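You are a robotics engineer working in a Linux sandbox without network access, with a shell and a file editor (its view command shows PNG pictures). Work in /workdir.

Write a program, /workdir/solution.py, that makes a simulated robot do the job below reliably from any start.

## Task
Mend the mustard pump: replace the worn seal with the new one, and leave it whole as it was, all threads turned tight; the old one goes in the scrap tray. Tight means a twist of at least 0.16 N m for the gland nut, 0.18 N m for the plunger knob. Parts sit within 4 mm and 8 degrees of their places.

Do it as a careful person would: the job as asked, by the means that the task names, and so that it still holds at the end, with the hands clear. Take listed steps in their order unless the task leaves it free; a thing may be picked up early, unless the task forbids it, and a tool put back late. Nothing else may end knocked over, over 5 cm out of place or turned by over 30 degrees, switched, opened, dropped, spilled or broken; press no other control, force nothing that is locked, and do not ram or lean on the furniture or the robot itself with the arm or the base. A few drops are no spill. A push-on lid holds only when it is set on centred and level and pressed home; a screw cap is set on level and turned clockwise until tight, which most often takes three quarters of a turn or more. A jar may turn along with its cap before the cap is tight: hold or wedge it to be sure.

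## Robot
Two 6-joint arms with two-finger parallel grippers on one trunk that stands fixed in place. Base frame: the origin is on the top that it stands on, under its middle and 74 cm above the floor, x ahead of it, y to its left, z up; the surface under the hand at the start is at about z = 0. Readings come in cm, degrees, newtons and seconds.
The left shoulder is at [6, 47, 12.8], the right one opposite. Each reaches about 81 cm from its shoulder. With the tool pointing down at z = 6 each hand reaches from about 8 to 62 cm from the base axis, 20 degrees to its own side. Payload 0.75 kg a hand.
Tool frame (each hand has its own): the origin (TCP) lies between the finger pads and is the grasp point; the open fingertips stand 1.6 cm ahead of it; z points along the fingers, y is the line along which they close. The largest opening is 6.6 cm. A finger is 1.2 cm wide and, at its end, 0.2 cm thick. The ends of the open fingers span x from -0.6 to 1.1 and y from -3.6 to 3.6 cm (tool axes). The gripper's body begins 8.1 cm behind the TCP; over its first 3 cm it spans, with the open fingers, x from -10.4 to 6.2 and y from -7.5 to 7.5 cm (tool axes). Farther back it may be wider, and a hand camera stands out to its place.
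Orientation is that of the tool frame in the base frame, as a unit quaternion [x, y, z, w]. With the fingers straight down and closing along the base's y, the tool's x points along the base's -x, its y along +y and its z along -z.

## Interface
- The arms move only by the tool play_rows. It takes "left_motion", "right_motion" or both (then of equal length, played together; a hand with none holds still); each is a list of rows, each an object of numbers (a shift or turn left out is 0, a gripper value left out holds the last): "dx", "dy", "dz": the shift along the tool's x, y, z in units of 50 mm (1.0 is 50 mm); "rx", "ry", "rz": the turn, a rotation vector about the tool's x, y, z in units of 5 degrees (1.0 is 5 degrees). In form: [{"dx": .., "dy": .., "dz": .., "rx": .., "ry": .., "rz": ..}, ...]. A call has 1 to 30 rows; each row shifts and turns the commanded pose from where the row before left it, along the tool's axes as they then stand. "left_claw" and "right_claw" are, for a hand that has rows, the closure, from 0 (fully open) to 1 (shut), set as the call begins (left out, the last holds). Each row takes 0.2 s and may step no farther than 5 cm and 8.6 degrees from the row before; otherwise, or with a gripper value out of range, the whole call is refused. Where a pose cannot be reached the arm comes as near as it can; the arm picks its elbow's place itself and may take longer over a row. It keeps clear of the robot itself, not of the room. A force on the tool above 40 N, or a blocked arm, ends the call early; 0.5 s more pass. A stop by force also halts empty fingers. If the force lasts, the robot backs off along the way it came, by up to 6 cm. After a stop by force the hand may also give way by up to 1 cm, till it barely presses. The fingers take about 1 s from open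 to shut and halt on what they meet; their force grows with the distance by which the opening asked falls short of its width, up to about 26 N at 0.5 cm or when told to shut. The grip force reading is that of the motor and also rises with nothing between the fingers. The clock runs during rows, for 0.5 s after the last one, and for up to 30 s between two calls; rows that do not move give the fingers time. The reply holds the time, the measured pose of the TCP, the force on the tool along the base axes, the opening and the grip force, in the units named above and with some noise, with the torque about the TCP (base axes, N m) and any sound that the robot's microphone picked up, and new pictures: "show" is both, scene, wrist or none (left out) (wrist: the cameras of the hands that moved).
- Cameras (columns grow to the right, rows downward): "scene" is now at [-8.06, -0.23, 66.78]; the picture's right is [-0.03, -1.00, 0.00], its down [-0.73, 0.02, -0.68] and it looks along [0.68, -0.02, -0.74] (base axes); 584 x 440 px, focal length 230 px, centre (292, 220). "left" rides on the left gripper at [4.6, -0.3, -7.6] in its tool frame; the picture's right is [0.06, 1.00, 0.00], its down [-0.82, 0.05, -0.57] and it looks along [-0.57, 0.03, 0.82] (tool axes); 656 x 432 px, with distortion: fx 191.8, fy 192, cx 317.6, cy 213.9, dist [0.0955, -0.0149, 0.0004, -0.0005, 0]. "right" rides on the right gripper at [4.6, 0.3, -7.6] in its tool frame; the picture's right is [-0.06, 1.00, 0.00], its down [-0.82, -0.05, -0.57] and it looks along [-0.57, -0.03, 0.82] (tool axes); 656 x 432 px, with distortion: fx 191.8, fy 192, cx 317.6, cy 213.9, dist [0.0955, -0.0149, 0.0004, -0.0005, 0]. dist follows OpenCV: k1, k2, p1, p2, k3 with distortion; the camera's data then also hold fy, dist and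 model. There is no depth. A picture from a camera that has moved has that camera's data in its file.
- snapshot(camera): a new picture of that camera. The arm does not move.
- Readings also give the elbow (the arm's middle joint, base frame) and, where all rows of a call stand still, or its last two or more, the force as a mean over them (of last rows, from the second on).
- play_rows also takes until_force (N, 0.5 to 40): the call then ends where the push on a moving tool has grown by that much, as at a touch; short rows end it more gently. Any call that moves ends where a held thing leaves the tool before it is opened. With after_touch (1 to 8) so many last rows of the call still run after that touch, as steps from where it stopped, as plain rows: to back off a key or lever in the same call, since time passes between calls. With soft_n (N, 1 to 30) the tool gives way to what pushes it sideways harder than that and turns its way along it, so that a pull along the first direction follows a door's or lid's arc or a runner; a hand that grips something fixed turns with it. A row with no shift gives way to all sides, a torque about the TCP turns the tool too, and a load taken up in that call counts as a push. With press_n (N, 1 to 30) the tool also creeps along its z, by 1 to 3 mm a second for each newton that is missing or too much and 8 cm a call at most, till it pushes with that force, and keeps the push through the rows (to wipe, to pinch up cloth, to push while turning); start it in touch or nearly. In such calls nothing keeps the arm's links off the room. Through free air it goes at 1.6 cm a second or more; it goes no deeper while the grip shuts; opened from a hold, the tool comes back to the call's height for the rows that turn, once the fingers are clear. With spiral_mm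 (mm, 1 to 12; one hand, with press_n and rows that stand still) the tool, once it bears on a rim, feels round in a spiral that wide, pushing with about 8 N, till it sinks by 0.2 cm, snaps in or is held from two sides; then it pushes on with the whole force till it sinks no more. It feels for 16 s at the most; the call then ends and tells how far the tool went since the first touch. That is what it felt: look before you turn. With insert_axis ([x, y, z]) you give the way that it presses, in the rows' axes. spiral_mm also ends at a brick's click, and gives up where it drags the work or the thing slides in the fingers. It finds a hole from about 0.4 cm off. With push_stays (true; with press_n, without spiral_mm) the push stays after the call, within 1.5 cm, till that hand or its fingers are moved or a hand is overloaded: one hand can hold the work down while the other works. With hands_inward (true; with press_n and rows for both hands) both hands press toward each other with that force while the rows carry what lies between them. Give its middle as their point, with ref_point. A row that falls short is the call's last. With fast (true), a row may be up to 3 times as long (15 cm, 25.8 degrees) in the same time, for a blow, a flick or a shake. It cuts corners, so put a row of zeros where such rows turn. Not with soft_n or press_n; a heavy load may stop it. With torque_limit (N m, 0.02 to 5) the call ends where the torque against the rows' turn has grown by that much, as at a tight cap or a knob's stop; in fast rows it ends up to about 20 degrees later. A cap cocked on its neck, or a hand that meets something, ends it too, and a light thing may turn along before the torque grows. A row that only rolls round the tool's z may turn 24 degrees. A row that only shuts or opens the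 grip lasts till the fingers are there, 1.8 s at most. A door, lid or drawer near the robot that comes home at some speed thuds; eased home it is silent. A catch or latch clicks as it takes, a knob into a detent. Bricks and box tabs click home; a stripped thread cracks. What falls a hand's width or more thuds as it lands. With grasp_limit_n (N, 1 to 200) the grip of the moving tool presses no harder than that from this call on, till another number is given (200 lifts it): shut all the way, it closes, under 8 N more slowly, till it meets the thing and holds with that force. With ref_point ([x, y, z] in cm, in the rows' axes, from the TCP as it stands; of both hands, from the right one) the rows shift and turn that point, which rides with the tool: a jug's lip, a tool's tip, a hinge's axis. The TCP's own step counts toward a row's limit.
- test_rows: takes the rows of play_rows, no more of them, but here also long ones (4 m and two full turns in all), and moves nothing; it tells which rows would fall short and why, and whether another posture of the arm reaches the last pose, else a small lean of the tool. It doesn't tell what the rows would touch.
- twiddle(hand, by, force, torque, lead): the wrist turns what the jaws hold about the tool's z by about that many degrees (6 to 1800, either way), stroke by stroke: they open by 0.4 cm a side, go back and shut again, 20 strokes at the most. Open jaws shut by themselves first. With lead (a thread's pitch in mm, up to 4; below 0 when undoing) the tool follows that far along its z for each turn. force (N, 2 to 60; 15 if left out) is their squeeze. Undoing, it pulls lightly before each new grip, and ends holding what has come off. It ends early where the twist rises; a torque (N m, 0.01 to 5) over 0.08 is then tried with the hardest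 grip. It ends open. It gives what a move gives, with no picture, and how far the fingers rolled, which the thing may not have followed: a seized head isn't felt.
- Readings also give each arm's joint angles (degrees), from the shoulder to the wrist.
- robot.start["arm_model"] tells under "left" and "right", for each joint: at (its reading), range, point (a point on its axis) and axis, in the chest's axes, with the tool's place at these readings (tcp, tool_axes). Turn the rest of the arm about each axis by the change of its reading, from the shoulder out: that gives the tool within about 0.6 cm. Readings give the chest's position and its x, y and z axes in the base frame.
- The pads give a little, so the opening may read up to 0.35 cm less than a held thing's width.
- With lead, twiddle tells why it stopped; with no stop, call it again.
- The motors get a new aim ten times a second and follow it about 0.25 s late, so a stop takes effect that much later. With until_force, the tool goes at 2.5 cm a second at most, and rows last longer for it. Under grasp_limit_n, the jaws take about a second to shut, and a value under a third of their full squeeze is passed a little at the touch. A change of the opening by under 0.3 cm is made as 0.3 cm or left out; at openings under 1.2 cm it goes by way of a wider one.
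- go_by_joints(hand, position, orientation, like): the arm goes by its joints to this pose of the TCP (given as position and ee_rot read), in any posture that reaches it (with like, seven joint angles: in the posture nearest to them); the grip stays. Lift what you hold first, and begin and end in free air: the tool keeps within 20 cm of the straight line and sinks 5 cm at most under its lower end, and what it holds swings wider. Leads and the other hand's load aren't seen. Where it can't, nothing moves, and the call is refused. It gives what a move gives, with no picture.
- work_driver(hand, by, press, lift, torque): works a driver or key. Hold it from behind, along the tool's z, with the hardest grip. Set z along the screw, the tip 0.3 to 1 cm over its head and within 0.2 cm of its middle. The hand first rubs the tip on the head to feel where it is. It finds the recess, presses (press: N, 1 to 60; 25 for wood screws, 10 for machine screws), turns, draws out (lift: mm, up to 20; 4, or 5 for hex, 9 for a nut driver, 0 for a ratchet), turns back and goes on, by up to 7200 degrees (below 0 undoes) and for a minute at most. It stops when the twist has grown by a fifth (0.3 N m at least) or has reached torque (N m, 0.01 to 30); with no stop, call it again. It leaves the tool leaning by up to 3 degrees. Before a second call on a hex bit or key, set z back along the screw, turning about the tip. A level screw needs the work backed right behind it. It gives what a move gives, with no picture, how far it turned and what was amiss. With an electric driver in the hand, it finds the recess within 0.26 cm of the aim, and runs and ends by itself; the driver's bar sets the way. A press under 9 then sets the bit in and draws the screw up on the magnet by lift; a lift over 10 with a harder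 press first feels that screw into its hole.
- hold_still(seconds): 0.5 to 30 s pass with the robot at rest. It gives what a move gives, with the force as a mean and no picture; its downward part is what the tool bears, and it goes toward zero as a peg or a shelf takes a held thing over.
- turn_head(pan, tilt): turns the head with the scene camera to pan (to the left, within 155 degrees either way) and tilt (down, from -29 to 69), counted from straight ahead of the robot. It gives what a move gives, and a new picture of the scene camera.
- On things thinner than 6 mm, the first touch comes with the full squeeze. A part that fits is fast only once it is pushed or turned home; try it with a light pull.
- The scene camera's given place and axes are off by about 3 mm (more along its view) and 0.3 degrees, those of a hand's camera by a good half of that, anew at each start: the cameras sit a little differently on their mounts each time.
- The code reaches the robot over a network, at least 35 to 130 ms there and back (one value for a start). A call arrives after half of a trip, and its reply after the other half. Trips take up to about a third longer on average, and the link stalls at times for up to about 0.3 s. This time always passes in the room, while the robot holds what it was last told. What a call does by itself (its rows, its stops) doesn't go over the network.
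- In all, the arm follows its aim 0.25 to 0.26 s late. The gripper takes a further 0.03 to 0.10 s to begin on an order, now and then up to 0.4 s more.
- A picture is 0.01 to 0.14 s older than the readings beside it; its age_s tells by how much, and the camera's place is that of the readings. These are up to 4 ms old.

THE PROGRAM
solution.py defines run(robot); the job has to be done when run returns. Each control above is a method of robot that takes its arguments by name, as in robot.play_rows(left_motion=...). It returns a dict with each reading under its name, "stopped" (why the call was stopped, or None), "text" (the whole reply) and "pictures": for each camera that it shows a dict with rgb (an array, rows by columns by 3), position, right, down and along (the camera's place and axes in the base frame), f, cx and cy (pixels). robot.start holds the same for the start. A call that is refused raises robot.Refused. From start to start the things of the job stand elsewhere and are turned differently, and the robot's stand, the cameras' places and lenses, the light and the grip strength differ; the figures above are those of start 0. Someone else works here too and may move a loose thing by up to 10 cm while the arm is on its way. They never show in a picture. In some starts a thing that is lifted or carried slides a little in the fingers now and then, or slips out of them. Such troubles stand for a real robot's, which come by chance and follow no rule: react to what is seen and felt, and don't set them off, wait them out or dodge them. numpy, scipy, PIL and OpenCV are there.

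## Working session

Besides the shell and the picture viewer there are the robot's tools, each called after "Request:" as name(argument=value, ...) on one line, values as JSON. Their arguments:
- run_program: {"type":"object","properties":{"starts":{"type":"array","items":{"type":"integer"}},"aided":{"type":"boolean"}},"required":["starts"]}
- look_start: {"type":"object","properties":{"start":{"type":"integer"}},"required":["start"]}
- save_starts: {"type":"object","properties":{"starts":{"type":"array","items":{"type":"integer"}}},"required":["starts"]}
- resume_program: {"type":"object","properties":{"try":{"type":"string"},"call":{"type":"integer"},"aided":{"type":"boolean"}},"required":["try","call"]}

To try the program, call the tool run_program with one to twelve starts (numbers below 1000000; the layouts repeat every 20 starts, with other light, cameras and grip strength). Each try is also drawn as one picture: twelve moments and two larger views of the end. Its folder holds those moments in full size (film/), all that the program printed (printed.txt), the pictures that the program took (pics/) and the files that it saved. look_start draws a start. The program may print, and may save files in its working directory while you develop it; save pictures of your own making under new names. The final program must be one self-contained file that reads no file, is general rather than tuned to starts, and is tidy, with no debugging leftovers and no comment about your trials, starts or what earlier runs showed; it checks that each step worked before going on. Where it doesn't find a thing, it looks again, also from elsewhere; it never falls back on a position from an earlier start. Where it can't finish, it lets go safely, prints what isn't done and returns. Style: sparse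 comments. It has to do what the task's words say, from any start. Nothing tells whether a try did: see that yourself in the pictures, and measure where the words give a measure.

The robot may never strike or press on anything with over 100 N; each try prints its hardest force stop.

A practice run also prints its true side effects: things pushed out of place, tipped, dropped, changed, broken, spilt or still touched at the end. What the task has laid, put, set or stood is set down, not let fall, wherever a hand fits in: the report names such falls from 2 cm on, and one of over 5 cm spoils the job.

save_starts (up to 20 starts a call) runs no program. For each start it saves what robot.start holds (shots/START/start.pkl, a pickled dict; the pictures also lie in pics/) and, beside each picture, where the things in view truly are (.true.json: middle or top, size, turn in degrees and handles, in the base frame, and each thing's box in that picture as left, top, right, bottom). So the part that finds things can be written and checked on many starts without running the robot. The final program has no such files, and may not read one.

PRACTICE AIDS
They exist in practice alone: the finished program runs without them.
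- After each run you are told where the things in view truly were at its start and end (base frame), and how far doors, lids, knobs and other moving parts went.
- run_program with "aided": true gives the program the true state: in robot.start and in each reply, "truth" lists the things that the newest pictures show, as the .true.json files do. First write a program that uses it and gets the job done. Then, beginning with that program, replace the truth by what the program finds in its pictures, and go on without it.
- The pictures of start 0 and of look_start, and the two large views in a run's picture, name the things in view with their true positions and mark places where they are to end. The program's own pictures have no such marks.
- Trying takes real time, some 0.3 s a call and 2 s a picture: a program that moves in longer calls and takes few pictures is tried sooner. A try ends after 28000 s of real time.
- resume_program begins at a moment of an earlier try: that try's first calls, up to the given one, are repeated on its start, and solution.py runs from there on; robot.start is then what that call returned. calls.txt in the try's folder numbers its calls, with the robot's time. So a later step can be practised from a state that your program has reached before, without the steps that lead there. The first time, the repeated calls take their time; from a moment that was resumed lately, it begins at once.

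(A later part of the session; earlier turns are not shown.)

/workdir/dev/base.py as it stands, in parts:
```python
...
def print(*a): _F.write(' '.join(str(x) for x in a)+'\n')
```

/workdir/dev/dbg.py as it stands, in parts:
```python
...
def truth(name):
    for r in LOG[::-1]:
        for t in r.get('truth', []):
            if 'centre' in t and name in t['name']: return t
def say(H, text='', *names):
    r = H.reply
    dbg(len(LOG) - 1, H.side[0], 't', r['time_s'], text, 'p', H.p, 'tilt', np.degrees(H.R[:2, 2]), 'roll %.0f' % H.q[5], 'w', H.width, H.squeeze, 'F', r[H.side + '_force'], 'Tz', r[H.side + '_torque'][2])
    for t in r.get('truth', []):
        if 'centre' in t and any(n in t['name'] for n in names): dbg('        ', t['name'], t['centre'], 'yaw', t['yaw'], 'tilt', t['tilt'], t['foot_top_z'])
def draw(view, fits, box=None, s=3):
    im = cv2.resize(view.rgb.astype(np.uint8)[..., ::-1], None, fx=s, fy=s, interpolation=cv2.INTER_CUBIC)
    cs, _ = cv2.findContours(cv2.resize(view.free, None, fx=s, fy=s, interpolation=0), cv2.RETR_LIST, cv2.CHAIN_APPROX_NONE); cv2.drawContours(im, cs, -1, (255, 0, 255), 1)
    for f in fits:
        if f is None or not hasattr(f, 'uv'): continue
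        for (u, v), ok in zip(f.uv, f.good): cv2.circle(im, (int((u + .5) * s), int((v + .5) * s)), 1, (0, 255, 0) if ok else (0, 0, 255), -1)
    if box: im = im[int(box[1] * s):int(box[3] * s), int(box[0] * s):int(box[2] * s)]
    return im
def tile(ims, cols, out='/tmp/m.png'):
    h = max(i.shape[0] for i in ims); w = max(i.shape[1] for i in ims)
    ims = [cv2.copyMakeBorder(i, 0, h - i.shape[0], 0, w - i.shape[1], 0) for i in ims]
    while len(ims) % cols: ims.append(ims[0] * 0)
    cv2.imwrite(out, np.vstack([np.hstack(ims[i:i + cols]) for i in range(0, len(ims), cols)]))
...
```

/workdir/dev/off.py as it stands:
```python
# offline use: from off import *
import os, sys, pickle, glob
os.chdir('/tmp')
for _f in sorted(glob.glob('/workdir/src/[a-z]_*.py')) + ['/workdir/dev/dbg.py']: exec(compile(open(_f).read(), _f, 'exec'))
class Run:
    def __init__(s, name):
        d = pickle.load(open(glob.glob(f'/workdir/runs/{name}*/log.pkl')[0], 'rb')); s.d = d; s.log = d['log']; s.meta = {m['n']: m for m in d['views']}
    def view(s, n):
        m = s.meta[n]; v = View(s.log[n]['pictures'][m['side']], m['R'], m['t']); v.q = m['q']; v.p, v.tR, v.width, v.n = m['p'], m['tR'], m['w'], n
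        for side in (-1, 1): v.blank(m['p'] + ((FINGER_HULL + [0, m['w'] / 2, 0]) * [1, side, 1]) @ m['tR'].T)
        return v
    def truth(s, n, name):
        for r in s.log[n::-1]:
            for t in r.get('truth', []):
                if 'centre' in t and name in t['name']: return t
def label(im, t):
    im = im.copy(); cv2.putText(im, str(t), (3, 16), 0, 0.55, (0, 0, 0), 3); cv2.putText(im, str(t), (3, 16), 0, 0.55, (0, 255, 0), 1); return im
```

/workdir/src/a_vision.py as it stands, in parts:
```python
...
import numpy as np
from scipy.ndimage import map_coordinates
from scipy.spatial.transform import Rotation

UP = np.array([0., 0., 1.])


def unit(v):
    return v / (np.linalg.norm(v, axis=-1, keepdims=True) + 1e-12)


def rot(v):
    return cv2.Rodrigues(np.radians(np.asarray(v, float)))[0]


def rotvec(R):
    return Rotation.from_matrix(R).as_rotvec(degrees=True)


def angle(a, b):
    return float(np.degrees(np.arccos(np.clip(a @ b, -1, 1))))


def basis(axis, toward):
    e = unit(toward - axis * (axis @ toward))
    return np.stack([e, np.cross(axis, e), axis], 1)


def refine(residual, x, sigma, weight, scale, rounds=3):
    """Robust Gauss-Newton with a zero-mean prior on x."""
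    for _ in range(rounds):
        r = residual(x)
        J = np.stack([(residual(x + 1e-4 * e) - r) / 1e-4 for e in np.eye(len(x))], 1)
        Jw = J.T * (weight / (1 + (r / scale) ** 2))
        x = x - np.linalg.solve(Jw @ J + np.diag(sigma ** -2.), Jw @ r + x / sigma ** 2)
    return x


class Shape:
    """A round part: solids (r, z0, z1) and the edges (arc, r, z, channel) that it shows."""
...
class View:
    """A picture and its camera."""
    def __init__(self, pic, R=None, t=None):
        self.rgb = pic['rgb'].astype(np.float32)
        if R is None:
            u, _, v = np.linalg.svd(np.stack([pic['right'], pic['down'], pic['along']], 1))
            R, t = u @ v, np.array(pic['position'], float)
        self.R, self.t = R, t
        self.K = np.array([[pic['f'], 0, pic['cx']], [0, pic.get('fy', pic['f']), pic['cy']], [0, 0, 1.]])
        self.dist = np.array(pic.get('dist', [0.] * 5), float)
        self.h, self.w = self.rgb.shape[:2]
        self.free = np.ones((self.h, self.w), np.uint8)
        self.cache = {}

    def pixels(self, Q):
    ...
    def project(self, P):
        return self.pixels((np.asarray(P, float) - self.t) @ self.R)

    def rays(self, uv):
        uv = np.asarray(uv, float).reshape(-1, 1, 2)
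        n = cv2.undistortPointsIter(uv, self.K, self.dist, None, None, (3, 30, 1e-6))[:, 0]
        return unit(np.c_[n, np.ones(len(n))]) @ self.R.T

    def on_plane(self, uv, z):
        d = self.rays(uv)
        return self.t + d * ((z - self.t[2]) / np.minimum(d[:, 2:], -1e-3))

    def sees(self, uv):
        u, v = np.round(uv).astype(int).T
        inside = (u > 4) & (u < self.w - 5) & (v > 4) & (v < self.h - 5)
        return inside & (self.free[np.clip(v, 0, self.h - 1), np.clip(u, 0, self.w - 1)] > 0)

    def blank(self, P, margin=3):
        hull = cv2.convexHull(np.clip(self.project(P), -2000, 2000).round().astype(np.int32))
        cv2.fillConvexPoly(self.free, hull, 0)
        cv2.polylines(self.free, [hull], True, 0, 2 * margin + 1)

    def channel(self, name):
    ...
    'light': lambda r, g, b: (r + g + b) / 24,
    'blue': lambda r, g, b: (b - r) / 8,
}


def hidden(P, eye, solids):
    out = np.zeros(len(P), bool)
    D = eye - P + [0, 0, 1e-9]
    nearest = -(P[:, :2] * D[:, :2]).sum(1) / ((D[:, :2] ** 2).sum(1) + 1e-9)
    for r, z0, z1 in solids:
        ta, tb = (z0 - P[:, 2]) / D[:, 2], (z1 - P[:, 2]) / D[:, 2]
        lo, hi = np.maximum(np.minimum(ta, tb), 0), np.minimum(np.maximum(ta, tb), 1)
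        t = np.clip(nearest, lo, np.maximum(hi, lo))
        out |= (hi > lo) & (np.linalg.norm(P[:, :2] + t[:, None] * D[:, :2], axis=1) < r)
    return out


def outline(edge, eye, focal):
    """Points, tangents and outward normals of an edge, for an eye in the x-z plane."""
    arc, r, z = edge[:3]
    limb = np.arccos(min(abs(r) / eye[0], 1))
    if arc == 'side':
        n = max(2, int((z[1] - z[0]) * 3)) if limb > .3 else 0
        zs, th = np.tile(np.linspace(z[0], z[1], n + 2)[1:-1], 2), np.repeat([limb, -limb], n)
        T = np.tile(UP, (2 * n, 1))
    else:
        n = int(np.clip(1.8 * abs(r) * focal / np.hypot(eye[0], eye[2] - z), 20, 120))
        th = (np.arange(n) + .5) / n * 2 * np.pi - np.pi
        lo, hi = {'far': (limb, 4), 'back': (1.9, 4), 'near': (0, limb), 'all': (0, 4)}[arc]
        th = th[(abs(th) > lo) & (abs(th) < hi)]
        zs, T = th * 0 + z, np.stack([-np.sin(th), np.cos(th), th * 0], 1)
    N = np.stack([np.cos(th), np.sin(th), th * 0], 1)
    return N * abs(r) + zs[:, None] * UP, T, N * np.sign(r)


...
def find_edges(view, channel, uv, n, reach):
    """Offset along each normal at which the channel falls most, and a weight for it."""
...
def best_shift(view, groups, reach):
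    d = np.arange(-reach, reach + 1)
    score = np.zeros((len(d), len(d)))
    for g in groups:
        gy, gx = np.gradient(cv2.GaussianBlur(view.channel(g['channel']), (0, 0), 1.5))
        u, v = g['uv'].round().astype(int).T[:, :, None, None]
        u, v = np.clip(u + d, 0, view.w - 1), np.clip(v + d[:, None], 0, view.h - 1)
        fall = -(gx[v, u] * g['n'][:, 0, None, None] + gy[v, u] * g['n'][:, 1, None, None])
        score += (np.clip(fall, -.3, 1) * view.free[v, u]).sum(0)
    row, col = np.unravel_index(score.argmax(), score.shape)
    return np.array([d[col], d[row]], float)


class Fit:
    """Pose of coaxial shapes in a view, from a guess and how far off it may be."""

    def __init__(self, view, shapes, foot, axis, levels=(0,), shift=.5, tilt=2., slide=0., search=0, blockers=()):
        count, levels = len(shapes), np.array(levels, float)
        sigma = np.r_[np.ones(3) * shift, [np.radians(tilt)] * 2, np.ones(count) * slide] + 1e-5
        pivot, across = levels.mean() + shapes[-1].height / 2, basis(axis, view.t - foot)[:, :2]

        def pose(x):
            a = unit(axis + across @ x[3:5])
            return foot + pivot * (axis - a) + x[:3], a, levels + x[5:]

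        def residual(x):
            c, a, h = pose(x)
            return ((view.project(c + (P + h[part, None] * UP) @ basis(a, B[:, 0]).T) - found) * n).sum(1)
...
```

```bash
cd /workdir && python3 - <<'E'
import re
s=open('src/a_vision.py').read()
s=s.replace("from scipy.ndimage import map_coordinates","from scipy.ndimage import distance_transform_edt, map_coordinates")
s=s.replace('''UP = np.array([0., 0., 1.])
''','''UP = np.array([0., 0., 1.])
FLAT = np.array([1., 1., 0.])
CELL = .5
GROUND = np.stack(np.meshgrid(np.arange(-15, 75, CELL), np.arange(-70, 70, CELL), 0., indexing='ij'), -1)[:, :, 0]
''')
s=s.replace('''def refine(''','''def rims(r, z0, z1, foot, axis=UP, n=16):
    """Points on the two rims of a cylinder."""
    th = np.arange(n) * 2 * np.pi / n
    P = np.concatenate([np.c_[r * np.cos(th), r * np.sin(th), np.full(n, z)] for z in (z0, z1)])
    return foot + P @ basis(axis, np.array([.6, .7, .1])).T


def refine(''',1)
s=s.replace('''    def blank(self, P, margin=3):
        hull = cv2.convexHull(np.clip(self.project(P), -2000, 2000).round().astype(np.int32))
        cv2.fillConvexPoly(self.free, hull, 0)
        cv2.polylines(self.free, [hull], True, 0, 2 * margin + 1)
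''','''    def hull(self, P):
        return cv2.convexHull(np.clip(self.project(P), -2000, 2000).round().astype(np.int32))

    def shadow(self, bodies, margin=0):
        """The pixels that these convex bodies cover."""
        out = np.zeros((self.h, self.w), np.uint8)
        for P in bodies:
            if ((P - self.t) @ self.R[:, 2]).max() > 1:
                cv2.fillConvexPoly(out, self.hull(P), 1)
        return cv2.dilate(out, np.ones((2 * margin + 1,) * 2, np.uint8)) > 0

    def mask(self, colour):
        if 'tints' not in self.cache:
            r, g, b = cv2.split(np.log(cv2.GaussianBlur(self.rgb, (0, 0), .8) + 8))
            tints = np.stack([r - g, g - b, (r + g + b) / 3], -1)
            uv = self.project(GROUND[30:140:3, 60:220:3].reshape(-1, 3))
            u, v = uv[self.sees(uv)].round().astype(int).T
            top = tints[v, u]
            top = top[(top[:, 0] > .1) & (abs(top[:, 1] - top[:, 0] - .15) < .25)]
            wood = np.median(top[top[:, :2].sum(1) >= np.median(top[:, :2].sum(1))], 0)
            wood = np.median(top[abs(top - wood)[:, :2].sum(1) < .15], 0)
            self.cache['tints'] = cv2.split(tints - wood)
        return COLOURS[colour](*self.cache['tints']) & self.free
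''')
s=s.replace("self.free = np.ones((self.h, self.w), np.uint8)","self.free = np.ones((self.h, self.w), bool)")
s=s.replace("return inside & (self.free[np.clip(v, 0, self.h - 1), np.clip(u, 0, self.w - 1)] > 0)","return inside & self.free[np.clip(v, 0, self.h - 1), np.clip(u, 0, self.w - 1)]")
s=s.replace('''    'blue': lambda r, g, b: (b - r) / 8,
}
''','''    'blue': lambda r, g, b: (b - r) / 8,
    'ochre': lambda r, g, b: 20 * (2 * np.log(g + 8) - np.log(r + 8) - np.log(b + 8)),
}

# Colours by their log red/green, log green/blue and log brightness, each less that of the table top.
COLOURS = {
    'wood': lambda a, b, v: (abs(a) < .09) & (abs(b) < .15) & (a + b > -.17),
    'red': lambda a, b, v: (a > .25) & (a - b > .3),
    'yellow': lambda a, b, v: (b > .5) & (a < .15),
    'ochre': lambda a, b, v: (b - 1.5 * a > .17) & (b > .08) & (b < .55),
    'blue': lambda a, b, v: a + b < -.95,
    'white': lambda a, b, v: (a + b < -.2) & (a + b > -.9) & (v > 0),
    'black': lambda a, b, v: (a + b > -.9) & (a < .1) & (v < -.55),
    'grey': lambda a, b, v: (a + b < -.17) & (a + b > -.9),
}
''')
s=s.replace('''    limb = np.arccos(min(abs(r) / eye[0], 1))
    if arc == 'side':''','''    limb = np.arccos(min(abs(r) / (eye[0] + 1e-9), 1))
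    if arc in ('top', 'bottom'):
        arc = 'far' if (eye[2] > z) == (arc == 'top') else 'near'
    if arc == 'side':''')
s=s.replace('''    return np.array([d[col], d[row]], float)

''','''    return np.array([d[col], d[row]], float)


def patches(view, mask, shape, z):
    """Middles, taken at height z, of the patches that are about as large as the shape would be there."""
    mask = cv2.morphologyEx(mask.astype(np.uint8), cv2.MORPH_CLOSE, np.ones((3, 3), np.uint8))
    _, _, stats, middles = cv2.connectedComponentsWithStats(mask)
    found = []
    for area, uv in zip(stats[1:, 4], middles[1:]):
        if area > 5 and view.rays(uv)[0, 2] < -.2:
            p = view.on_plane(uv, z)[0]
            size = area / (cv2.contourArea(view.hull(rims(shape.radius, -shape.height / 2, shape.height / 2, p))) + 1)
            if .12 < size < 2.2:
                found.append((abs(np.log(size)), p))
    return [p for _, p in sorted(found, key=lambda f: f[0])]

''')
open('src/a_vision.py','w').write(s)
E
cat > src/b_hand.py <<'E'
JOINTS = [0, 1, 3, 4, 5, 6]
PLAY = np.array([.17, .85, .45, .22, .3, .3])  # how far friction leaves each joint behind its aim
OPEN = 6.6
TIP = 1.65
FINGER_EDGE = np.array([[1.507, 1.635, -1.5], [.928, .014, 1.712], [-.08, -.01, 1.646], [-1.762, .454, -3.]])
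FINGER_HULL = np.r_[FINGER_EDGE, [[2., 3.2, -4.], [2.2, 4.5, -6.], [-2.6, .7, -5.5], [-2.6, 4.5, -5.5]]]
KEYS = ('dx', 'dy', 'dz', 'rx', 'ry', 'rz')
STILL = np.zeros((1, 6))


class Trouble(Exception):
    pass


def lattice(*spans, step):
    """Points on the faces of a box."""
    P = np.stack(np.meshgrid(*(np.linspace(a, b, int((b - a) / step) + 2) for a, b in spans)), -1).reshape(-1, 3)
    return P[((P == P.min(0)) | (P == P.max(0))).any(1)]


FINGER = np.r_[lattice((-.3, 1.), (0, .3), (.6, TIP), step=1.2), lattice((-1.2, 1.4), (0, 1.2), (-1.2, -.4), step=1.4),
               lattice((-2, 1.8), (.4, 2.6), (-3.4, -2.4), step=1.5), lattice((-2.6, 2.2), (.7, 4.2), (-7, -4.6), step=1.8)]
BODY = np.r_[lattice((-10.4, 6.2), (-7.5, 7.5), (-10.5, -8.1), step=2.5), lattice((-5, 6), (-5, 5), (-24, -13), step=4)]


class Hand:
    """One arm. Its poses are those of a model that is corrected by what its camera sees."""

    def __init__(self, robot, side):
        self.robot, self.side, self.sign = robot, side, 1 if side == 'left' else -1
        model, chest = robot.start['arm_model'][side], np.array([0, 0, robot.start['chest position'][2]])
        self.q0, self.range = np.array(model['at'])[JOINTS], np.array(model['range'], float)[JOINTS]
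        self.range[4, 0] = 10  # keeps the wrist from flipping
        self.points, self.axes = np.array(model['point'])[JOINTS] + chest, unit(np.array(model['axis'])[JOINTS])
        self.base = self.points[0] * FLAT
        self.p0 = np.array(model['tcp']) + chest
        self.R0 = Rotation.from_matrix(np.array(model['tool_axes']).T).as_matrix()
        self.mount = np.array([4.66, -.28 * self.sign, -7.57])
        self.mount_R = Rotation.from_euler('zyx', (90 - 4.2 * self.sign, -35, -2.42 * self.sign), degrees=True).as_matrix()
        self.fix = np.zeros(12)  # joint offsets, shift and turn of the camera
        self.sag = np.zeros(6)
        self.load = None
        self.take(robot.start)
        self.drop_aim()

    def chain(self, q):
        R, t, points, axes = np.eye(3), np.zeros(3), [], []
        for point, axis, turn in zip(self.points, self.axes, q - self.q0):
            points.append(R @ point + t)
            axes.append(R @ axis)
            Q = rot(axis * turn)
            t, R = t + R @ (point - Q @ point), R @ Q
        return R @ self.p0 + t, R @ self.R0, np.array(points), np.array(axes)

    def pose(self, q):
        return self.chain(q + self.fix[:6])[:2]

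    def jacobian(self, q):
        p, R, points, axes = self.chain(q)
        return p, R, np.vstack([np.radians(np.cross(axes, p - points).T), axes.T])

    def solve(self, p, along, roll, q):
        """Joint angles near q that put the TCP at p with the fingers pointing along; None if out of reach."""
        q = np.r_[q[:5], roll]
        for _ in range(20):
            at, R, J = self.jacobian(q + self.fix[:6])
            e = np.r_[p - at, R[:, :2].T @ np.degrees(np.cross(R[:, 2], along))]
            if abs(e).max() < 3e-3:
                return q
            J = np.vstack([J[:3], R[:, :2].T @ J[3:]])[:, :5]
            step = np.linalg.solve(J.T @ J + 1e-4 * np.eye(5), J.T @ e)
            q[:5] += step * min(1, 25 / abs(step).max())
            q[:5] = np.clip(q[:5], self.range[:5, 0] + 3, self.range[:5, 1] - 2)
        return None

    def posture(self, p, along=-UP, roll=0.):
        out = p - self.base
        yaw = self.q0[0] + self.axes[0, 2] * np.degrees(np.arctan2(out[1], out[0]) - self.heading())
        return self.solve(p, along, roll, np.array([yaw, 20, 95, 0, 70, 0]))

    def heading(self):
        out = self.points[4] - self.base
        return np.arctan2(out[1], out[0])

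    def rolled(self, q, x):
        """q with the roll that brings the tool's x nearest to x; None if the wrist does not go so far."""
        if q is not None:
            R = self.pose(q)[1]
            roll = (q[5] - self.sign * np.degrees(np.arctan2(R[:, 1] @ x, R[:, 0] @ x)) + 180) % 360 - 180
            if abs(roll) < 168:
                return np.r_[q[:5], roll]

    def take(self, reply):
        self.reply = reply
        q = np.array(reply[self.side + '_joint angles'])[JOINTS]
        p, R, J = self.jacobian(q)
        read = Rotation.from_quat(reply[self.side + '_ee_rot']).as_matrix()
        Jw = J.T * np.array([100, 100, 100, 15, 15, 15.]) ** 2
        e = np.r_[reply[self.side + '_position'] - p, rotvec(read @ R.T)]
        self.q = q + np.linalg.solve(Jw @ J + 900 * np.eye(6), Jw @ e)
        self.p, self.R = self.pose(self.q)
        self.width = reply[self.side + '_grip_width']
        return reply

    def drop_aim(self):
        self.lag = np.zeros(6)
        self.aim = self.chain(self.q + self.sag)[:2]

    def play(self, rows, width=None, **options):
        """Plays rows of shifts (cm) and turns (degrees) along the tool's axes."""
        options[self.side + '_motion'] = [dict(zip(KEYS, (np.array(row) / 5).tolist())) for row in rows]
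        if width is not None:
            options[self.side + '_claw'] = float(np.clip(1 - width / OPEN, 0, 1))
        reply = self.take(self.robot.play_rows(**options))
        for row in rows:
            p, R = self.aim
            self.aim = p + R @ row[:3], R @ rot(row[3:])
        if reply['stopped']:
            self.drop_aim()
        part = self.load
        if part and self.width < part.width - .7:
            self.load, part.centre = None, self.p * FLAT
            raise Trouble(f'the {part.name} slipped out of the fingers')
        if reply['stopped'] and 'torque_limit' not in options:
            raise Trouble(f'the {self.side} arm was stopped: {reply["stopped"]}')
        return reply

    def follow(self, path, touching=False):
        """Plays a joint path, aiming ahead of each joint by its friction."""
        lag, anchor, (p, R), rows = self.lag, self.q, self.aim, []
        for q in path:
            moves = abs(q - anchor) > .3 * PLAY
            lag, anchor = np.where(moves, PLAY * np.sign(q - anchor), lag), np.where(moves, q, anchor)
            p1, R1 = self.chain(q + lag + self.sag)[:2]
            for left in range(int(max(np.linalg.norm(p1 - p) / 4.8, np.linalg.norm(rotvec(R.T @ R1)) / 8.4)) + 1, 0, -1):
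                rows.append(np.r_[R.T @ (p1 - p), rotvec(R.T @ R1)] / left)
                p, R = p + R @ rows[-1][:3], R @ rot(rows[-1][3:])
        for i in range(0, len(rows), 30):
            self.play(rows[i:i + 30])
        behind = path[-1] + lag - self.q
        self.lag = np.clip(behind, -1.5 * PLAY, 1.5 * PLAY)
        if not touching:
            self.sag = self.sag + behind - self.lag

    def line(self, q, end, step=3.):
        """Joint path from q to end, with the TCP on a straight line; None if part of it is out of reach."""
        (p0, R0), (p1, R1) = self.pose(q), self.pose(end)
        swing = abs(end[5] - q[5]) + abs(end[0] - q[0]) + angle(R0[:, 2], R1[:, 2])
        n, path = int(max(np.linalg.norm(p1 - p0) / step, swing / 7)) + 1, [q]
        for t in np.arange(1, n + 1) / n:
            along = unit(R0[:, 2] * (1 - t) + R1[:, 2] * t)
            path.append(self.solve(p0 + (p1 - p0) * t, along, q[5] + (end[5] - q[5]) * t, path[-1]))
            if path[-1] is None:
                return None
        return path[1:]

    def move(self, p, along=-UP, roll=None, step=3., touching=False):
        end = self.solve(p, along, self.q[5] if roll is None else roll, self.q)
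        if end is None:
            raise Trouble(f'the {self.side} hand does not reach {np.round(p, 1)}')
        self.follow(self.line(self.q, end, step) or [end], touching)

    def settle(self, p, along=-UP, roll=None, within=.08, step=1.5):
        roll = self.q[5] if roll is None else roll
        for _ in range(4):
            self.move(p, along, roll, step)
            e = self.R.T @ (p - self.p)
            if np.hypot(*e[:2]) < within and abs(e[2]) < .2:
                break

    def spin(self, roll):
        """Rolls the wrist alone."""
        turn = (roll - self.q[5]) * -self.sign
        n = int(abs(turn) // 23) + 1
        self.play([[0, 0, 0, 0, 0, turn / n]] * n)

    def shut(self, force):
        self.play(STILL, 0, grasp_limit_n=force)

    def open(self, width):
        self.load = None
        self.play(STILL, width)

    def outline(self, width):
        """Points on the hand and on what it holds, in the tool frame."""
        finger = FINGER + [0, width / 2, 0]
        held = [self.load.points(*self.load.held)] if self.load else []
        return np.concatenate([finger, finger * [1, -1, 1], BODY] + held)

    def camera(self, q, fix):
        p, R = self.chain(q + fix[:6])[:2]
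        return R @ self.mount_R @ rot(fix[9:12]), p + R @ (self.mount + fix[6:9])

    def look(self):
        reply = self.play(STILL, show='wrist')
        view = View(reply['pictures'][self.side], *self.camera(self.q, self.fix))
        fingers = [self.p + ((FINGER_HULL + [0, self.width / 2, 0]) * [1, side, 1]) @ self.R.T for side in (-1, 1)]
        view.q, view.free = self.q, ~view.shadow(fingers, 3)
        return view

    def find_mount(self, reply):
        """Finds how the camera sits on the hand from the outline of the open fingers."""
        view = View(reply['pictures'][self.side], self.mount_R, self.mount)
        P, T = [], []
        for side in (-1, 1):
            corners = (FINGER_EDGE + [0, OPEN / 2, 0]) * [1, side, 1]
            for a, b, n in zip(corners, corners[1:], (16, 8, 20)):
                P.append(np.linspace(a, b, n + 4)[2:-2])
                T.append(np.tile(side * (b - a), (n, 1)))
        P, T, x = np.concatenate(P), np.concatenate(T), np.zeros(3)
        for reach in (12, 10, 8, 6, 4, 3, 2, 2):
            uv = view.project(P - x)
            n = unit(view.project(P + .001 * T - x) - uv)[:, ::-1] * [-1, 1]
            offset, weight = find_edges(view, 'dark', uv, n, reach)
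            x = refine(lambda x: ((view.project(P - x) - uv) * n).sum(1) - offset, x, np.full(3, .25), weight, reach / 4, 2)
        found = np.mean((abs(offset) < .7) & (weight > .3)) > .6
        self.mount = self.mount + x * found
        return found

    def calibrate(self, fits, foot):
        """Corrects the arm model so that the upright pump stands in one place in all these views."""
        def residual(x):
            out, c = [], foot + np.r_[x[12:], 0]
            for fit in fits:
                (R, t), (P, uv, n) = self.camera(fit.view.q, x), fit.points
                out.append(((fit.view.pixels((c + P @ basis(UP, t - c).T - t) @ R) - uv) * n).sum(1))
            return np.concatenate(out)

        sigma = np.array([1.2, .8, 1.2, 2, 2, 2, .03, .03, .05, .25, .25, .25, .5, .5])
        x = refine(residual, np.zeros(14), sigma, .3, 30)
        x = refine(residual, x, sigma, .3, 1)
        self.misfit = np.mean(abs(residual(x)) > 1.5)
        if self.misfit > .15:
            raise Trouble('the views of the pump do not agree')
        self.fix = x[:12]
        self.p, self.R = self.pose(self.q)
        return foot + np.r_[x[12:], 0]


E
cat > src/c_parts.py <<'E'
LID_Z, ROD_TOP = 10.4, 20.8
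JAR = Shape([(5.7, 0, 10)], [('near', 5.7, 0, 'dark')])
LID = Shape([(6, -.5, 0)], [('far', 6, 0, 'grey')])
NUT_TOP = Shape([(2.15, 0, 3.8)], [('all', 2.14, 3.8, 'dark')])
KNOB = Shape([(2.05, 0, 1.7), (1.89, 1.7, 2.02)],
             [('back', 1.89, 2.02, 'yellow'), ('far', 2.05, 1.7, 'yellow'), ('near', 2.05, .04, 'yellow'),
              ('side', 2.05, (0, 1.7), 'yellow')])


def cylinder(r, h, channel):
    return Shape([(r, 0, h)], [('top', r, h, channel), ('bottom', r, 0, channel), ('side', r, (0, h), channel)])


class Part:
    """A part of the pump: seat is the height of its foot there, hold that of the TCP above its foot."""

    def __init__(self, name, shape, colour, seat, hold, force, pitch=0., free=0., mounted=None):
        self.name, self.shape, self.colour, self.mounted = name, shape, colour, mounted or shape
        self.seat, self.hold, self.force, self.pitch, self.free = seat, hold, force, pitch, free or seat
        self.radius, self.height, self.width = shape.radius, shape.height, 2 * shape.radius - .08
        self.level = seat  # None while it is off the pump
        self.centre, self.axis = None, UP  # where it was last seen off the pump
        self.held = None  # its centre and axis in the tool frame

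    def points(self, centre, axis, margin=0.):
        return rims(self.radius + margin, -self.height / 2 - margin, self.height / 2 + margin, centre, axis)


E
cat > src/d_table.py <<'E'
def disc(r):
    return cv2.getStructuringElement(cv2.MORPH_ELLIPSE, (2 * int(r / CELL) + 1,) * 2)


def distance(cells):
    return CELL * (distance_transform_edt(~cells) - distance_transform_edt(cells))


def sample(field, P):
    return map_coordinates(field, ((np.atleast_2d(P) - GROUND[0, 0])[:, :2] / CELL).T, order=1, mode='nearest')


def beside(across, above):
    """Distance from an upright body, from the distances to its side and to its top."""
    return np.hypot(np.maximum(across, 0), np.maximum(above, 0)) + np.minimum(np.maximum(across, above), 0)


class Table:
    """What stands on the table and where there is room."""

    def __init__(self):
        self.pump, self.spout, self.tray, self.tray_axes = None, None, None, None

    def pump_bodies(self):
        bodies = [rims(6.3, 0, LID_Z + .3, self.pump), rims(2.5, LID_Z, ROD_TOP + 1.6, self.pump)]
        if self.spout is not None:
            bodies.append(rims(1, 4, 11.3, self.pump + 12 * UP, self.spout))
        return bodies

    def find_pump(self, view):
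        """Finds the pump in a picture from afar, whichever of its parts are on it."""
        best, found = .5, None
        grey = cv2.morphologyEx(view.mask('grey').astype(np.uint8), cv2.MORPH_OPEN, np.ones((5, 5), np.uint8))
        for p in patches(view, view.mask('yellow'), KNOB, ROD_TOP) + patches(view, grey, JAR, 7):
            fit = Fit(view, [JAR, LID], p * FLAT, UP, [0, LID_Z], np.array([1.5, 1.5, .2]), .3, search=8)
            if fit.share.min() > best and fit.count.min() > 12:
                best, found = fit.share.min(), fit.foot * FLAT
        return found

    def find_spout(self, views):
        turns = np.radians(np.arange(0, 360, 2))
        ways = np.c_[np.cos(turns), np.sin(turns), 0 * turns]
        score = np.zeros(len(ways))
        for view in views:
            for r in (6.5, 7.5, 8.5, 9.5):
                for side, weight in ((0, 2), (1, -1), (-1, -1)):
                    uv = view.project(self.pump + r * ways + side * np.cross(UP, ways) + 12.6 * UP)
                    u, v = np.clip(uv.round().astype(int), 0, [view.w - 1, view.h - 1]).T
                    score += weight * np.where(view.sees(uv), view.mask('grey')[v, u], .5)
        self.spout = ways[score.argmax()]

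    def find_tray(self, view):
        _, labels, stats, _ = cv2.connectedComponentsWithStats(view.mask('red').astype(np.uint8))
        for i in np.argsort(-stats[1:, 4])[:3] + 1:
            P = view.on_plane(np.argwhere(labels == i)[:, ::-1], 2.)
            middle, sides, turn = cv2.minAreaRect(P[:, :2].astype(np.float32))
            if abs(min(sides) - 11) < 2.5 and abs(max(sides) - 15) < 2.5:
                self.tray, self.tray_axes = np.r_[middle, 0], rot((turn + 90 * (sides[0] < sides[1])) * UP)
                return True
        return False

    def map(self, view):
        """Whatever is not bare table is taken to be tall if it is large."""
        uv = view.project(GROUND).astype(np.float32)
        wood, red, behind = (cv2.remap(m.astype(np.uint8), uv, None, cv2.INTER_NEAREST) for m in
                             (view.mask('wood'), view.mask('red'), view.shadow(self.pump_bodies(), 1)))
        taken = 1 - cv2.morphologyEx(wood, cv2.MORPH_CLOSE, disc(.5))
        other = cv2.morphologyEx(taken & ~behind & ~cv2.dilate(red, disc(2)) & 1, cv2.MORPH_CLOSE, disc(1))
        tall = (cv2.dilate(cv2.morphologyEx(other, cv2.MORPH_OPEN, disc(4.5)), disc(3)) & other) > 0
        self.tall, self.bare = distance(tall), distance((taken | behind) > 0)

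    def in_tray(self, P):
        """How far inside the tray's wall these points are."""
        return (np.array([7.2, 5.2]) - abs((P - self.tray) @ self.tray_axes)[..., :2]).min(-1)

    def floor(self, p):
        if np.linalg.norm((p - self.pump) * FLAT) < 5.7:
            return LID_Z
        return .4 * (self.in_tray(p) > 0)

    def clearance(self, P, parts=()):
        """Distance of each point from the nearest thing."""
        Q, z = P - self.pump, P[:, 2]
        r = np.hypot(Q[:, 0], Q[:, 1])
        gaps = [beside(sample(self.tall, P), z - 27), beside(r - 6, z - LID_Z), beside(r - 1.6, z - 12.7),
                beside(r - .6, z - ROD_TOP), beside(abs(self.in_tray(P)) - .3, z - 2.5)]
        if self.spout is None:
            gaps.append(beside(r - 11, z - 13.2))
        else:
            gaps.append(beside(np.linalg.norm(Q * FLAT - np.clip(Q @ self.spout, 4, 10.2)[:, None] * self.spout, axis=1) - .6,
                               np.maximum(z - 13.2, 8.5 - z)))
        for part in parts:
            if part.level is not None:
                gaps.append(beside(r - part.radius, z - part.level - part.height))
            elif part.centre is not None:
                reach = np.hypot(part.radius, part.height / 2)
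                gaps.append(np.linalg.norm(P - part.centre, axis=1) - reach)
        return np.min(gaps, 0)


E
sed -i 's/^        for side in (-1, 1): v.blank.*/        v.free = ~v.shadow([m["p"] + ((FINGER_HULL + [0, m["w"] \/ 2, 0]) * [1, side, 1]) @ m["tR"].T for side in (-1, 1)], 3)/' dev/off.py
sed -i 's/cv2.resize(view.free, None/cv2.resize(view.free.astype(np.uint8), None/; s/H.width, H.squeeze,/H.width, r[H.side + "_grasp_force"],/' dev/dbg.py
cat > /tmp/c.py <<'E'
import sys; sys.path.insert(0,'/workdir/dev')
from off import *
ims=[]
SEAL=cylinder(1.35,1,'blue')
for s in range(20,30):
    R=Run(f'021_start{s}'); v=View(R.log[-1]['pictures']['scene']); T=Table()
    T.pump=T.find_pump(v); n=len(R.log)-1
    print(s,T.pump,R.truth(n,'knob')['centre'],T.find_tray(v),T.tray,R.truth(n,'tray')['centre'],T.tray_axes[:2,0])
    if T.pump is None: T.pump=np.array(R.truth(n,'knob')['centre'])*FLAT
    T.map(v)
    print('    seal',[p for p in patches(v,v.mask('blue'),SEAL,.5) if sample(T.tall,p)>0],(R.truth(n,'new seal') or {}).get('centre'))
    im=cv2.remap(v.rgb.astype(np.uint8)[...,::-1],v.project(GROUND).astype(np.float32),None,1)
    im[T.tall<0]=im[T.tall<0]//2+np.uint8([0,0,120]); im[(T.tall>0)&(T.bare<0)]=im[(T.tall>0)&(T.bare<0)]//2+np.uint8([0,120,0])
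    ims.append(label(cv2.resize(im[::-1,::-1],None,fx=1.7,fy=1.7),s))
tile(ims,4)
E
python3 /tmp/c.py
```

```text
20 [29.25 -2.95 -0.  ] [29.5, -3.0, 20.4] True [26.18 24.76  0.  ] [26.5, 25.0, 1.3] [-0.01  1.  ]
    seal [array([ 36.12, -32.05,   0.5 ])] [36.1, -32.2, 0.5]
21 [29.07 -2.61 -0.  ] [29.5, -3.0, 20.4] True [26.27 25.26  0.  ] [26.5, 25.0, 1.3] [0.01 1.  ]
    seal [array([ 12.56, -18.84,   0.5 ])] [12.9, -19.4, 0.5]
22 [29.3   1.47 -0.  ] [29.5, 2.0, 20.4] True [26.26 29.14  0.  ] [26.5, 30.0, 1.3] [-0.  1.]
    seal [array([ 34.12, -11.94,   0.5 ])] [34.2, -11.4, 0.5]
23 [24.35 -7.71  0.  ] [24.5, -8.0, 20.4] True [21.56 20.53  0.  ] [21.5, 20.0, 1.3] [-0.  1.]
    seal [array([38.7 , -7.39,  0.5 ])] [38.2, -7.8, 0.5]
24 [29.65  2.34 -0.  ] [29.5, 2.0, 20.4] True [26.68 30.25  0.  ] [26.5, 30.0, 1.3] [0. 1.]
    seal [array([ 18.12, -14.84,   0.5 ])] [17.8, -15.2, 0.5]
25 [29.3  -7.62  0.  ] [29.5, -8.0, 20.4] True [26.26 20.5   0.  ] [26.5, 20.0, 1.3] [-0.01  1.  ]
    seal [array([ 20.75, -27.41,   0.5 ])] [20.4, -27.4, 1.3]
26 None [24.5, 2.0, 20.4] True [21.36 30.07  0.  ] [21.5, 30.0, 1.3] [-0.  1.]
    seal [] [34.7, -3.4, 0.5]
27 [29.24  2.23  0.  ] [29.5, 2.0, 20.4] True [26.38 30.3   0.  ] [26.5, 30.0, 1.3] [-0.01  1.  ]
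    seal [array([ 22.54, -29.25,   0.5 ])] [22.8, -29.5, 0.5]
28 [29.62 -2.5   0.  ] [29.5, -3.0, 20.4] True [26.55 25.44  0.  ] [26.5, 25.0, 1.3] [-0.01  1.  ]
    seal [array([ 30.74, -15.61,   0.5 ])] [30.5, -16.2, 0.5]
29 [29.48 -8.12  0.  ] [29.5, -8.0, 20.4] True [26.43 19.72  0.  ] [26.5, 20.0, 1.3] [0. 1.]
    seal [array([ 42.8 , -33.62,   0.5 ])] [42.6, -33.5, 0.5]
```

View /tmp/m.png

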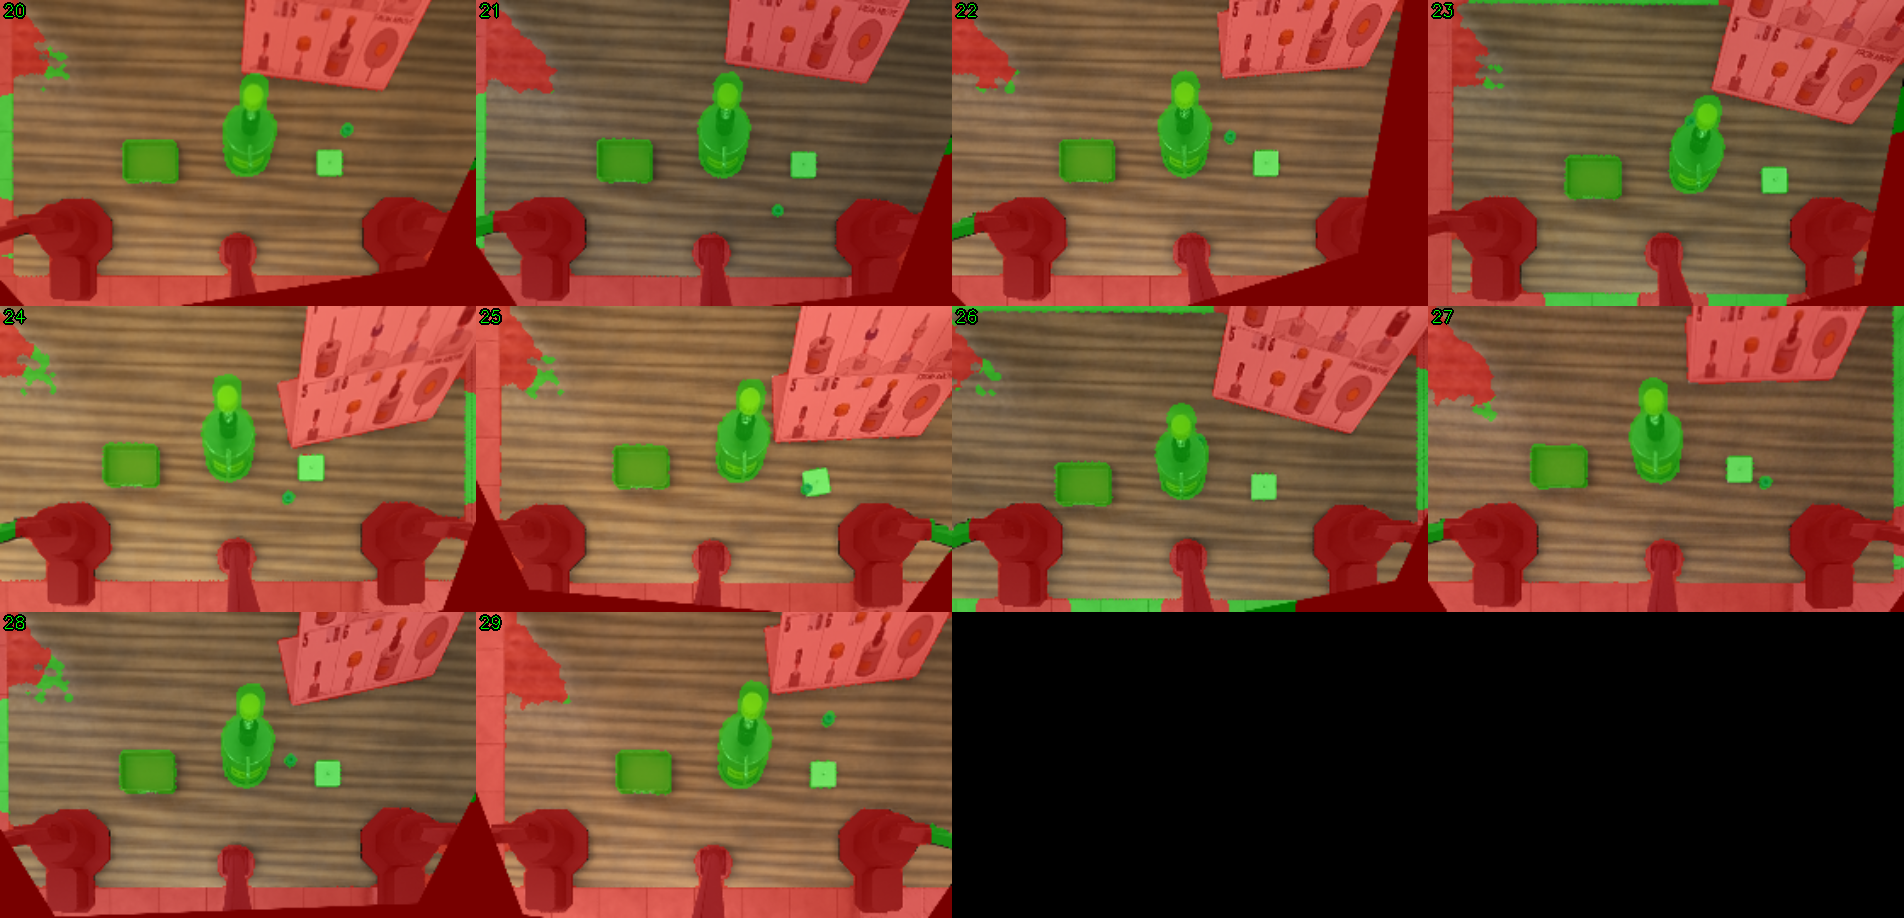

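```bash
cd /workdir && python3 - <<'E'
s=open('src/d_table.py').read()
a=s.index('    def find_pump(self, view):'); b=s.index('    def find_spout')
s=s[:a]+'''    def find_pump(self, view):
        """Finds the pump by its lid, a grey disc with bare table around it."""
        inner, outer = disc(5.5).astype(np.float32), disc(8.5) - np.pad(disc(6.5), int(2 / CELL)).astype(np.float32)
        steel = from_above(view, view.mask('grey') & ~view.mask('black'), LID_Z).astype(np.float32)
        wood = from_above(view, view.mask('wood'), LID_Z).astype(np.float32)
        score = cv2.filter2D(steel, -1, inner / inner.sum()) * cv2.filter2D(wood, -1, outer / outer.sum())
        score *= np.linalg.norm(GROUND, axis=-1) > 12
        foot = GROUND[np.unravel_index(score.argmax(), score.shape)]
        self.score = score.max()
        if score.max() < .3:
            return False
        self.pump = Fit(view, [JAR, LID], foot, UP, [0, LID_Z], np.array([.7, .7, .1]), .1).foot * FLAT
        return True

'''+s[b:]
s=s.replace('''def beside(''','''def from_above(view, mask, z=0.):
    return cv2.remap(mask.astype(np.uint8), view.project(GROUND + z * UP).astype(np.float32), None, cv2.INTER_NEAREST)


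def beside(''',1)
s=s.replace('''        uv = view.project(GROUND).astype(np.float32)
        wood, red, behind = (cv2.remap(m.astype(np.uint8), uv, None, cv2.INTER_NEAREST) for m in
                             (view.mask('wood'), view.mask('red'), view.shadow(self.pump_bodies(), 1)))
''','''        wood, red = from_above(view, view.mask('wood')), from_above(view, view.mask('red'))
        behind = from_above(view, view.shadow(self.pump_bodies(), 1))
''')
open('src/d_table.py','w').write(s)
E
cat > /tmp/c.py <<'E'
import sys,json; sys.path.insert(0,'/workdir/dev')
from off import *
for s in range(30):
    if s<20:
        st=pickle.load(open(f'/workdir/shots/{s}/start.pkl','rb')); v=View(st['pictures']['scene'])
        t=json.load(open(glob.glob(f'/workdir/shots/{s}/pics/*scene.true.json')[0])); t=t if isinstance(t,list) else t['things']
        k=[x for x in t if x['name']=='plunger knob'][0]['centre']; ex=(st['left_position'],st['right_position'],st['pictures']['scene']['f'],st['head pan, tilt'] if 'head pan, tilt' in st else '')
    else:
        R=Run(f'021_start{s}'); v=View(R.log[-1]['pictures']['scene']); k=R.truth(len(R.log)-1,'knob')['centre']; ex=''
    T=Table(); ok=T.find_pump(v); print(s,ok,round(T.score,2),(T.pump-k)[:2] if ok else '',ex)
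E
python3 /tmp/c.py
```

```text
0 True 0.59 [0.58 0.29] ([30.08, 47.04, 33.43], [30.76, -17.41, 33.84], 230.4, [-1.6, 47.3])
1 True 0.62 [0.03 0.12] ([26.34, 11.86, 33.79], [26.42, -11.63, 33.75], 227.7, [4.7, 60.0])
2 True 0.61 [0.44 0.14] ([29.9, 18.86, 33.82], [30.04, -46.92, 32.48], 233.4, [25.0, 64.4])
3 True 0.57 [-0.89  0.18] ([30.12, 46.99, 35.61], [28.03, -21.59, 35.9], 229.2, [-10.4, 67.8])
4 True 0.62 [-0.01  0.33] ([29.42, 19.6, 33.81], [30.06, -46.93, 32.53], 255.8, [22.3, 68.8])
5 True 0.56 [-0.5   0.43] ([30.08, 47.0, 33.67], [29.63, -19.28, 33.83], 258.9, [9.7, 63.7])
6 True 0.58 [-0.13 -0.24] ([29.11, 20.11, 33.87], [30.09, -47.01, 32.5], 279.0, [32.6, 57.9])
7 True 0.61 [-0.43  0.03] ([26.16, 12.33, 33.84], [27.44, -8.83, 33.65], 290.6, [-0.5, 56.4])
8 True 0.6 [-0.05 -0.13] ([26.8, 10.72, 33.76], [26.22, -12.06, 33.74], 239.5, [5.3, 50.0])
9 True 0.59 [0.19 0.27] ([30.06, 47.03, 33.48], [26.71, -23.25, 33.81], 236.4, [3.9, 54.4])
10 True 0.63 [ 0.2  -0.12] ([30.1, 47.1, 33.42], [30.66, -17.52, 33.77], 286.3, [-4.3, 65.2])
11 True 0.62 [0.17 0.16] ([26.88, 10.59, 33.72], [26.57, -11.34, 33.76], 230.3, [14.9, 61.0])
12 True 0.59 [-0.11  0.05] ([30.11, 47.04, 33.46], [25.2, -14.11, 33.83], 232.0, [2.2, 62.0])
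13 True 0.6 [-0.36  0.24] ([30.08, 46.93, 33.37], [28.62, -20.81, 33.79], 251.7, [12.6, 67.3])
14 True 0.6 [-0.35  0.11] ([30.56, 17.85, 33.79], [30.06, -47.0, 32.52], 289.4, [13.3, 49.2])
15 True 0.62 [ 0.67 -0.2 ] ([30.86, 32.15, 33.87], [30.06, -47.04, 32.53], 271.1, [11.4, 61.4])
16 True 0.58 [-0.47  0.25] ([30.28, 18.25, 33.79], [30.07, -46.96, 32.55], 245.0, [16.6, 65.3])
17 True 0.61 [-34.73   4.56] ([30.08, 46.98, 33.55], [30.8, -17.37, 33.87], 297.5, [-5.0, 62.2])
18 True 0.56 [-39.49  27.51] ([30.04, 46.96, 33.45], [28.55, -20.82, 33.81], 290.3, [-1.5, 61.0])
19 True 0.59 [-0.15  0.11] ([30.16, 18.47, 33.82], [27.16, -10.0, 33.74], 297.7, [3.0, 63.5])
20 True 0.59 [-0.27  0.05] 
21 True 0.6 [-0.45  0.39] 
22 True 0.59 [-0.23 -0.53] 
23 True 0.55 [-0.08  0.26] 
24 True 0.6 [0.15 0.33] 
25 True 0.56 [-0.13  0.38] 
26 True 0.56 [-0.34  0.13] 
27 True 0.59 [-0.2   0.23] 
28 True 0.61 [0.13 0.49] 
29 True 0.61 [-0.   -0.12] 
```

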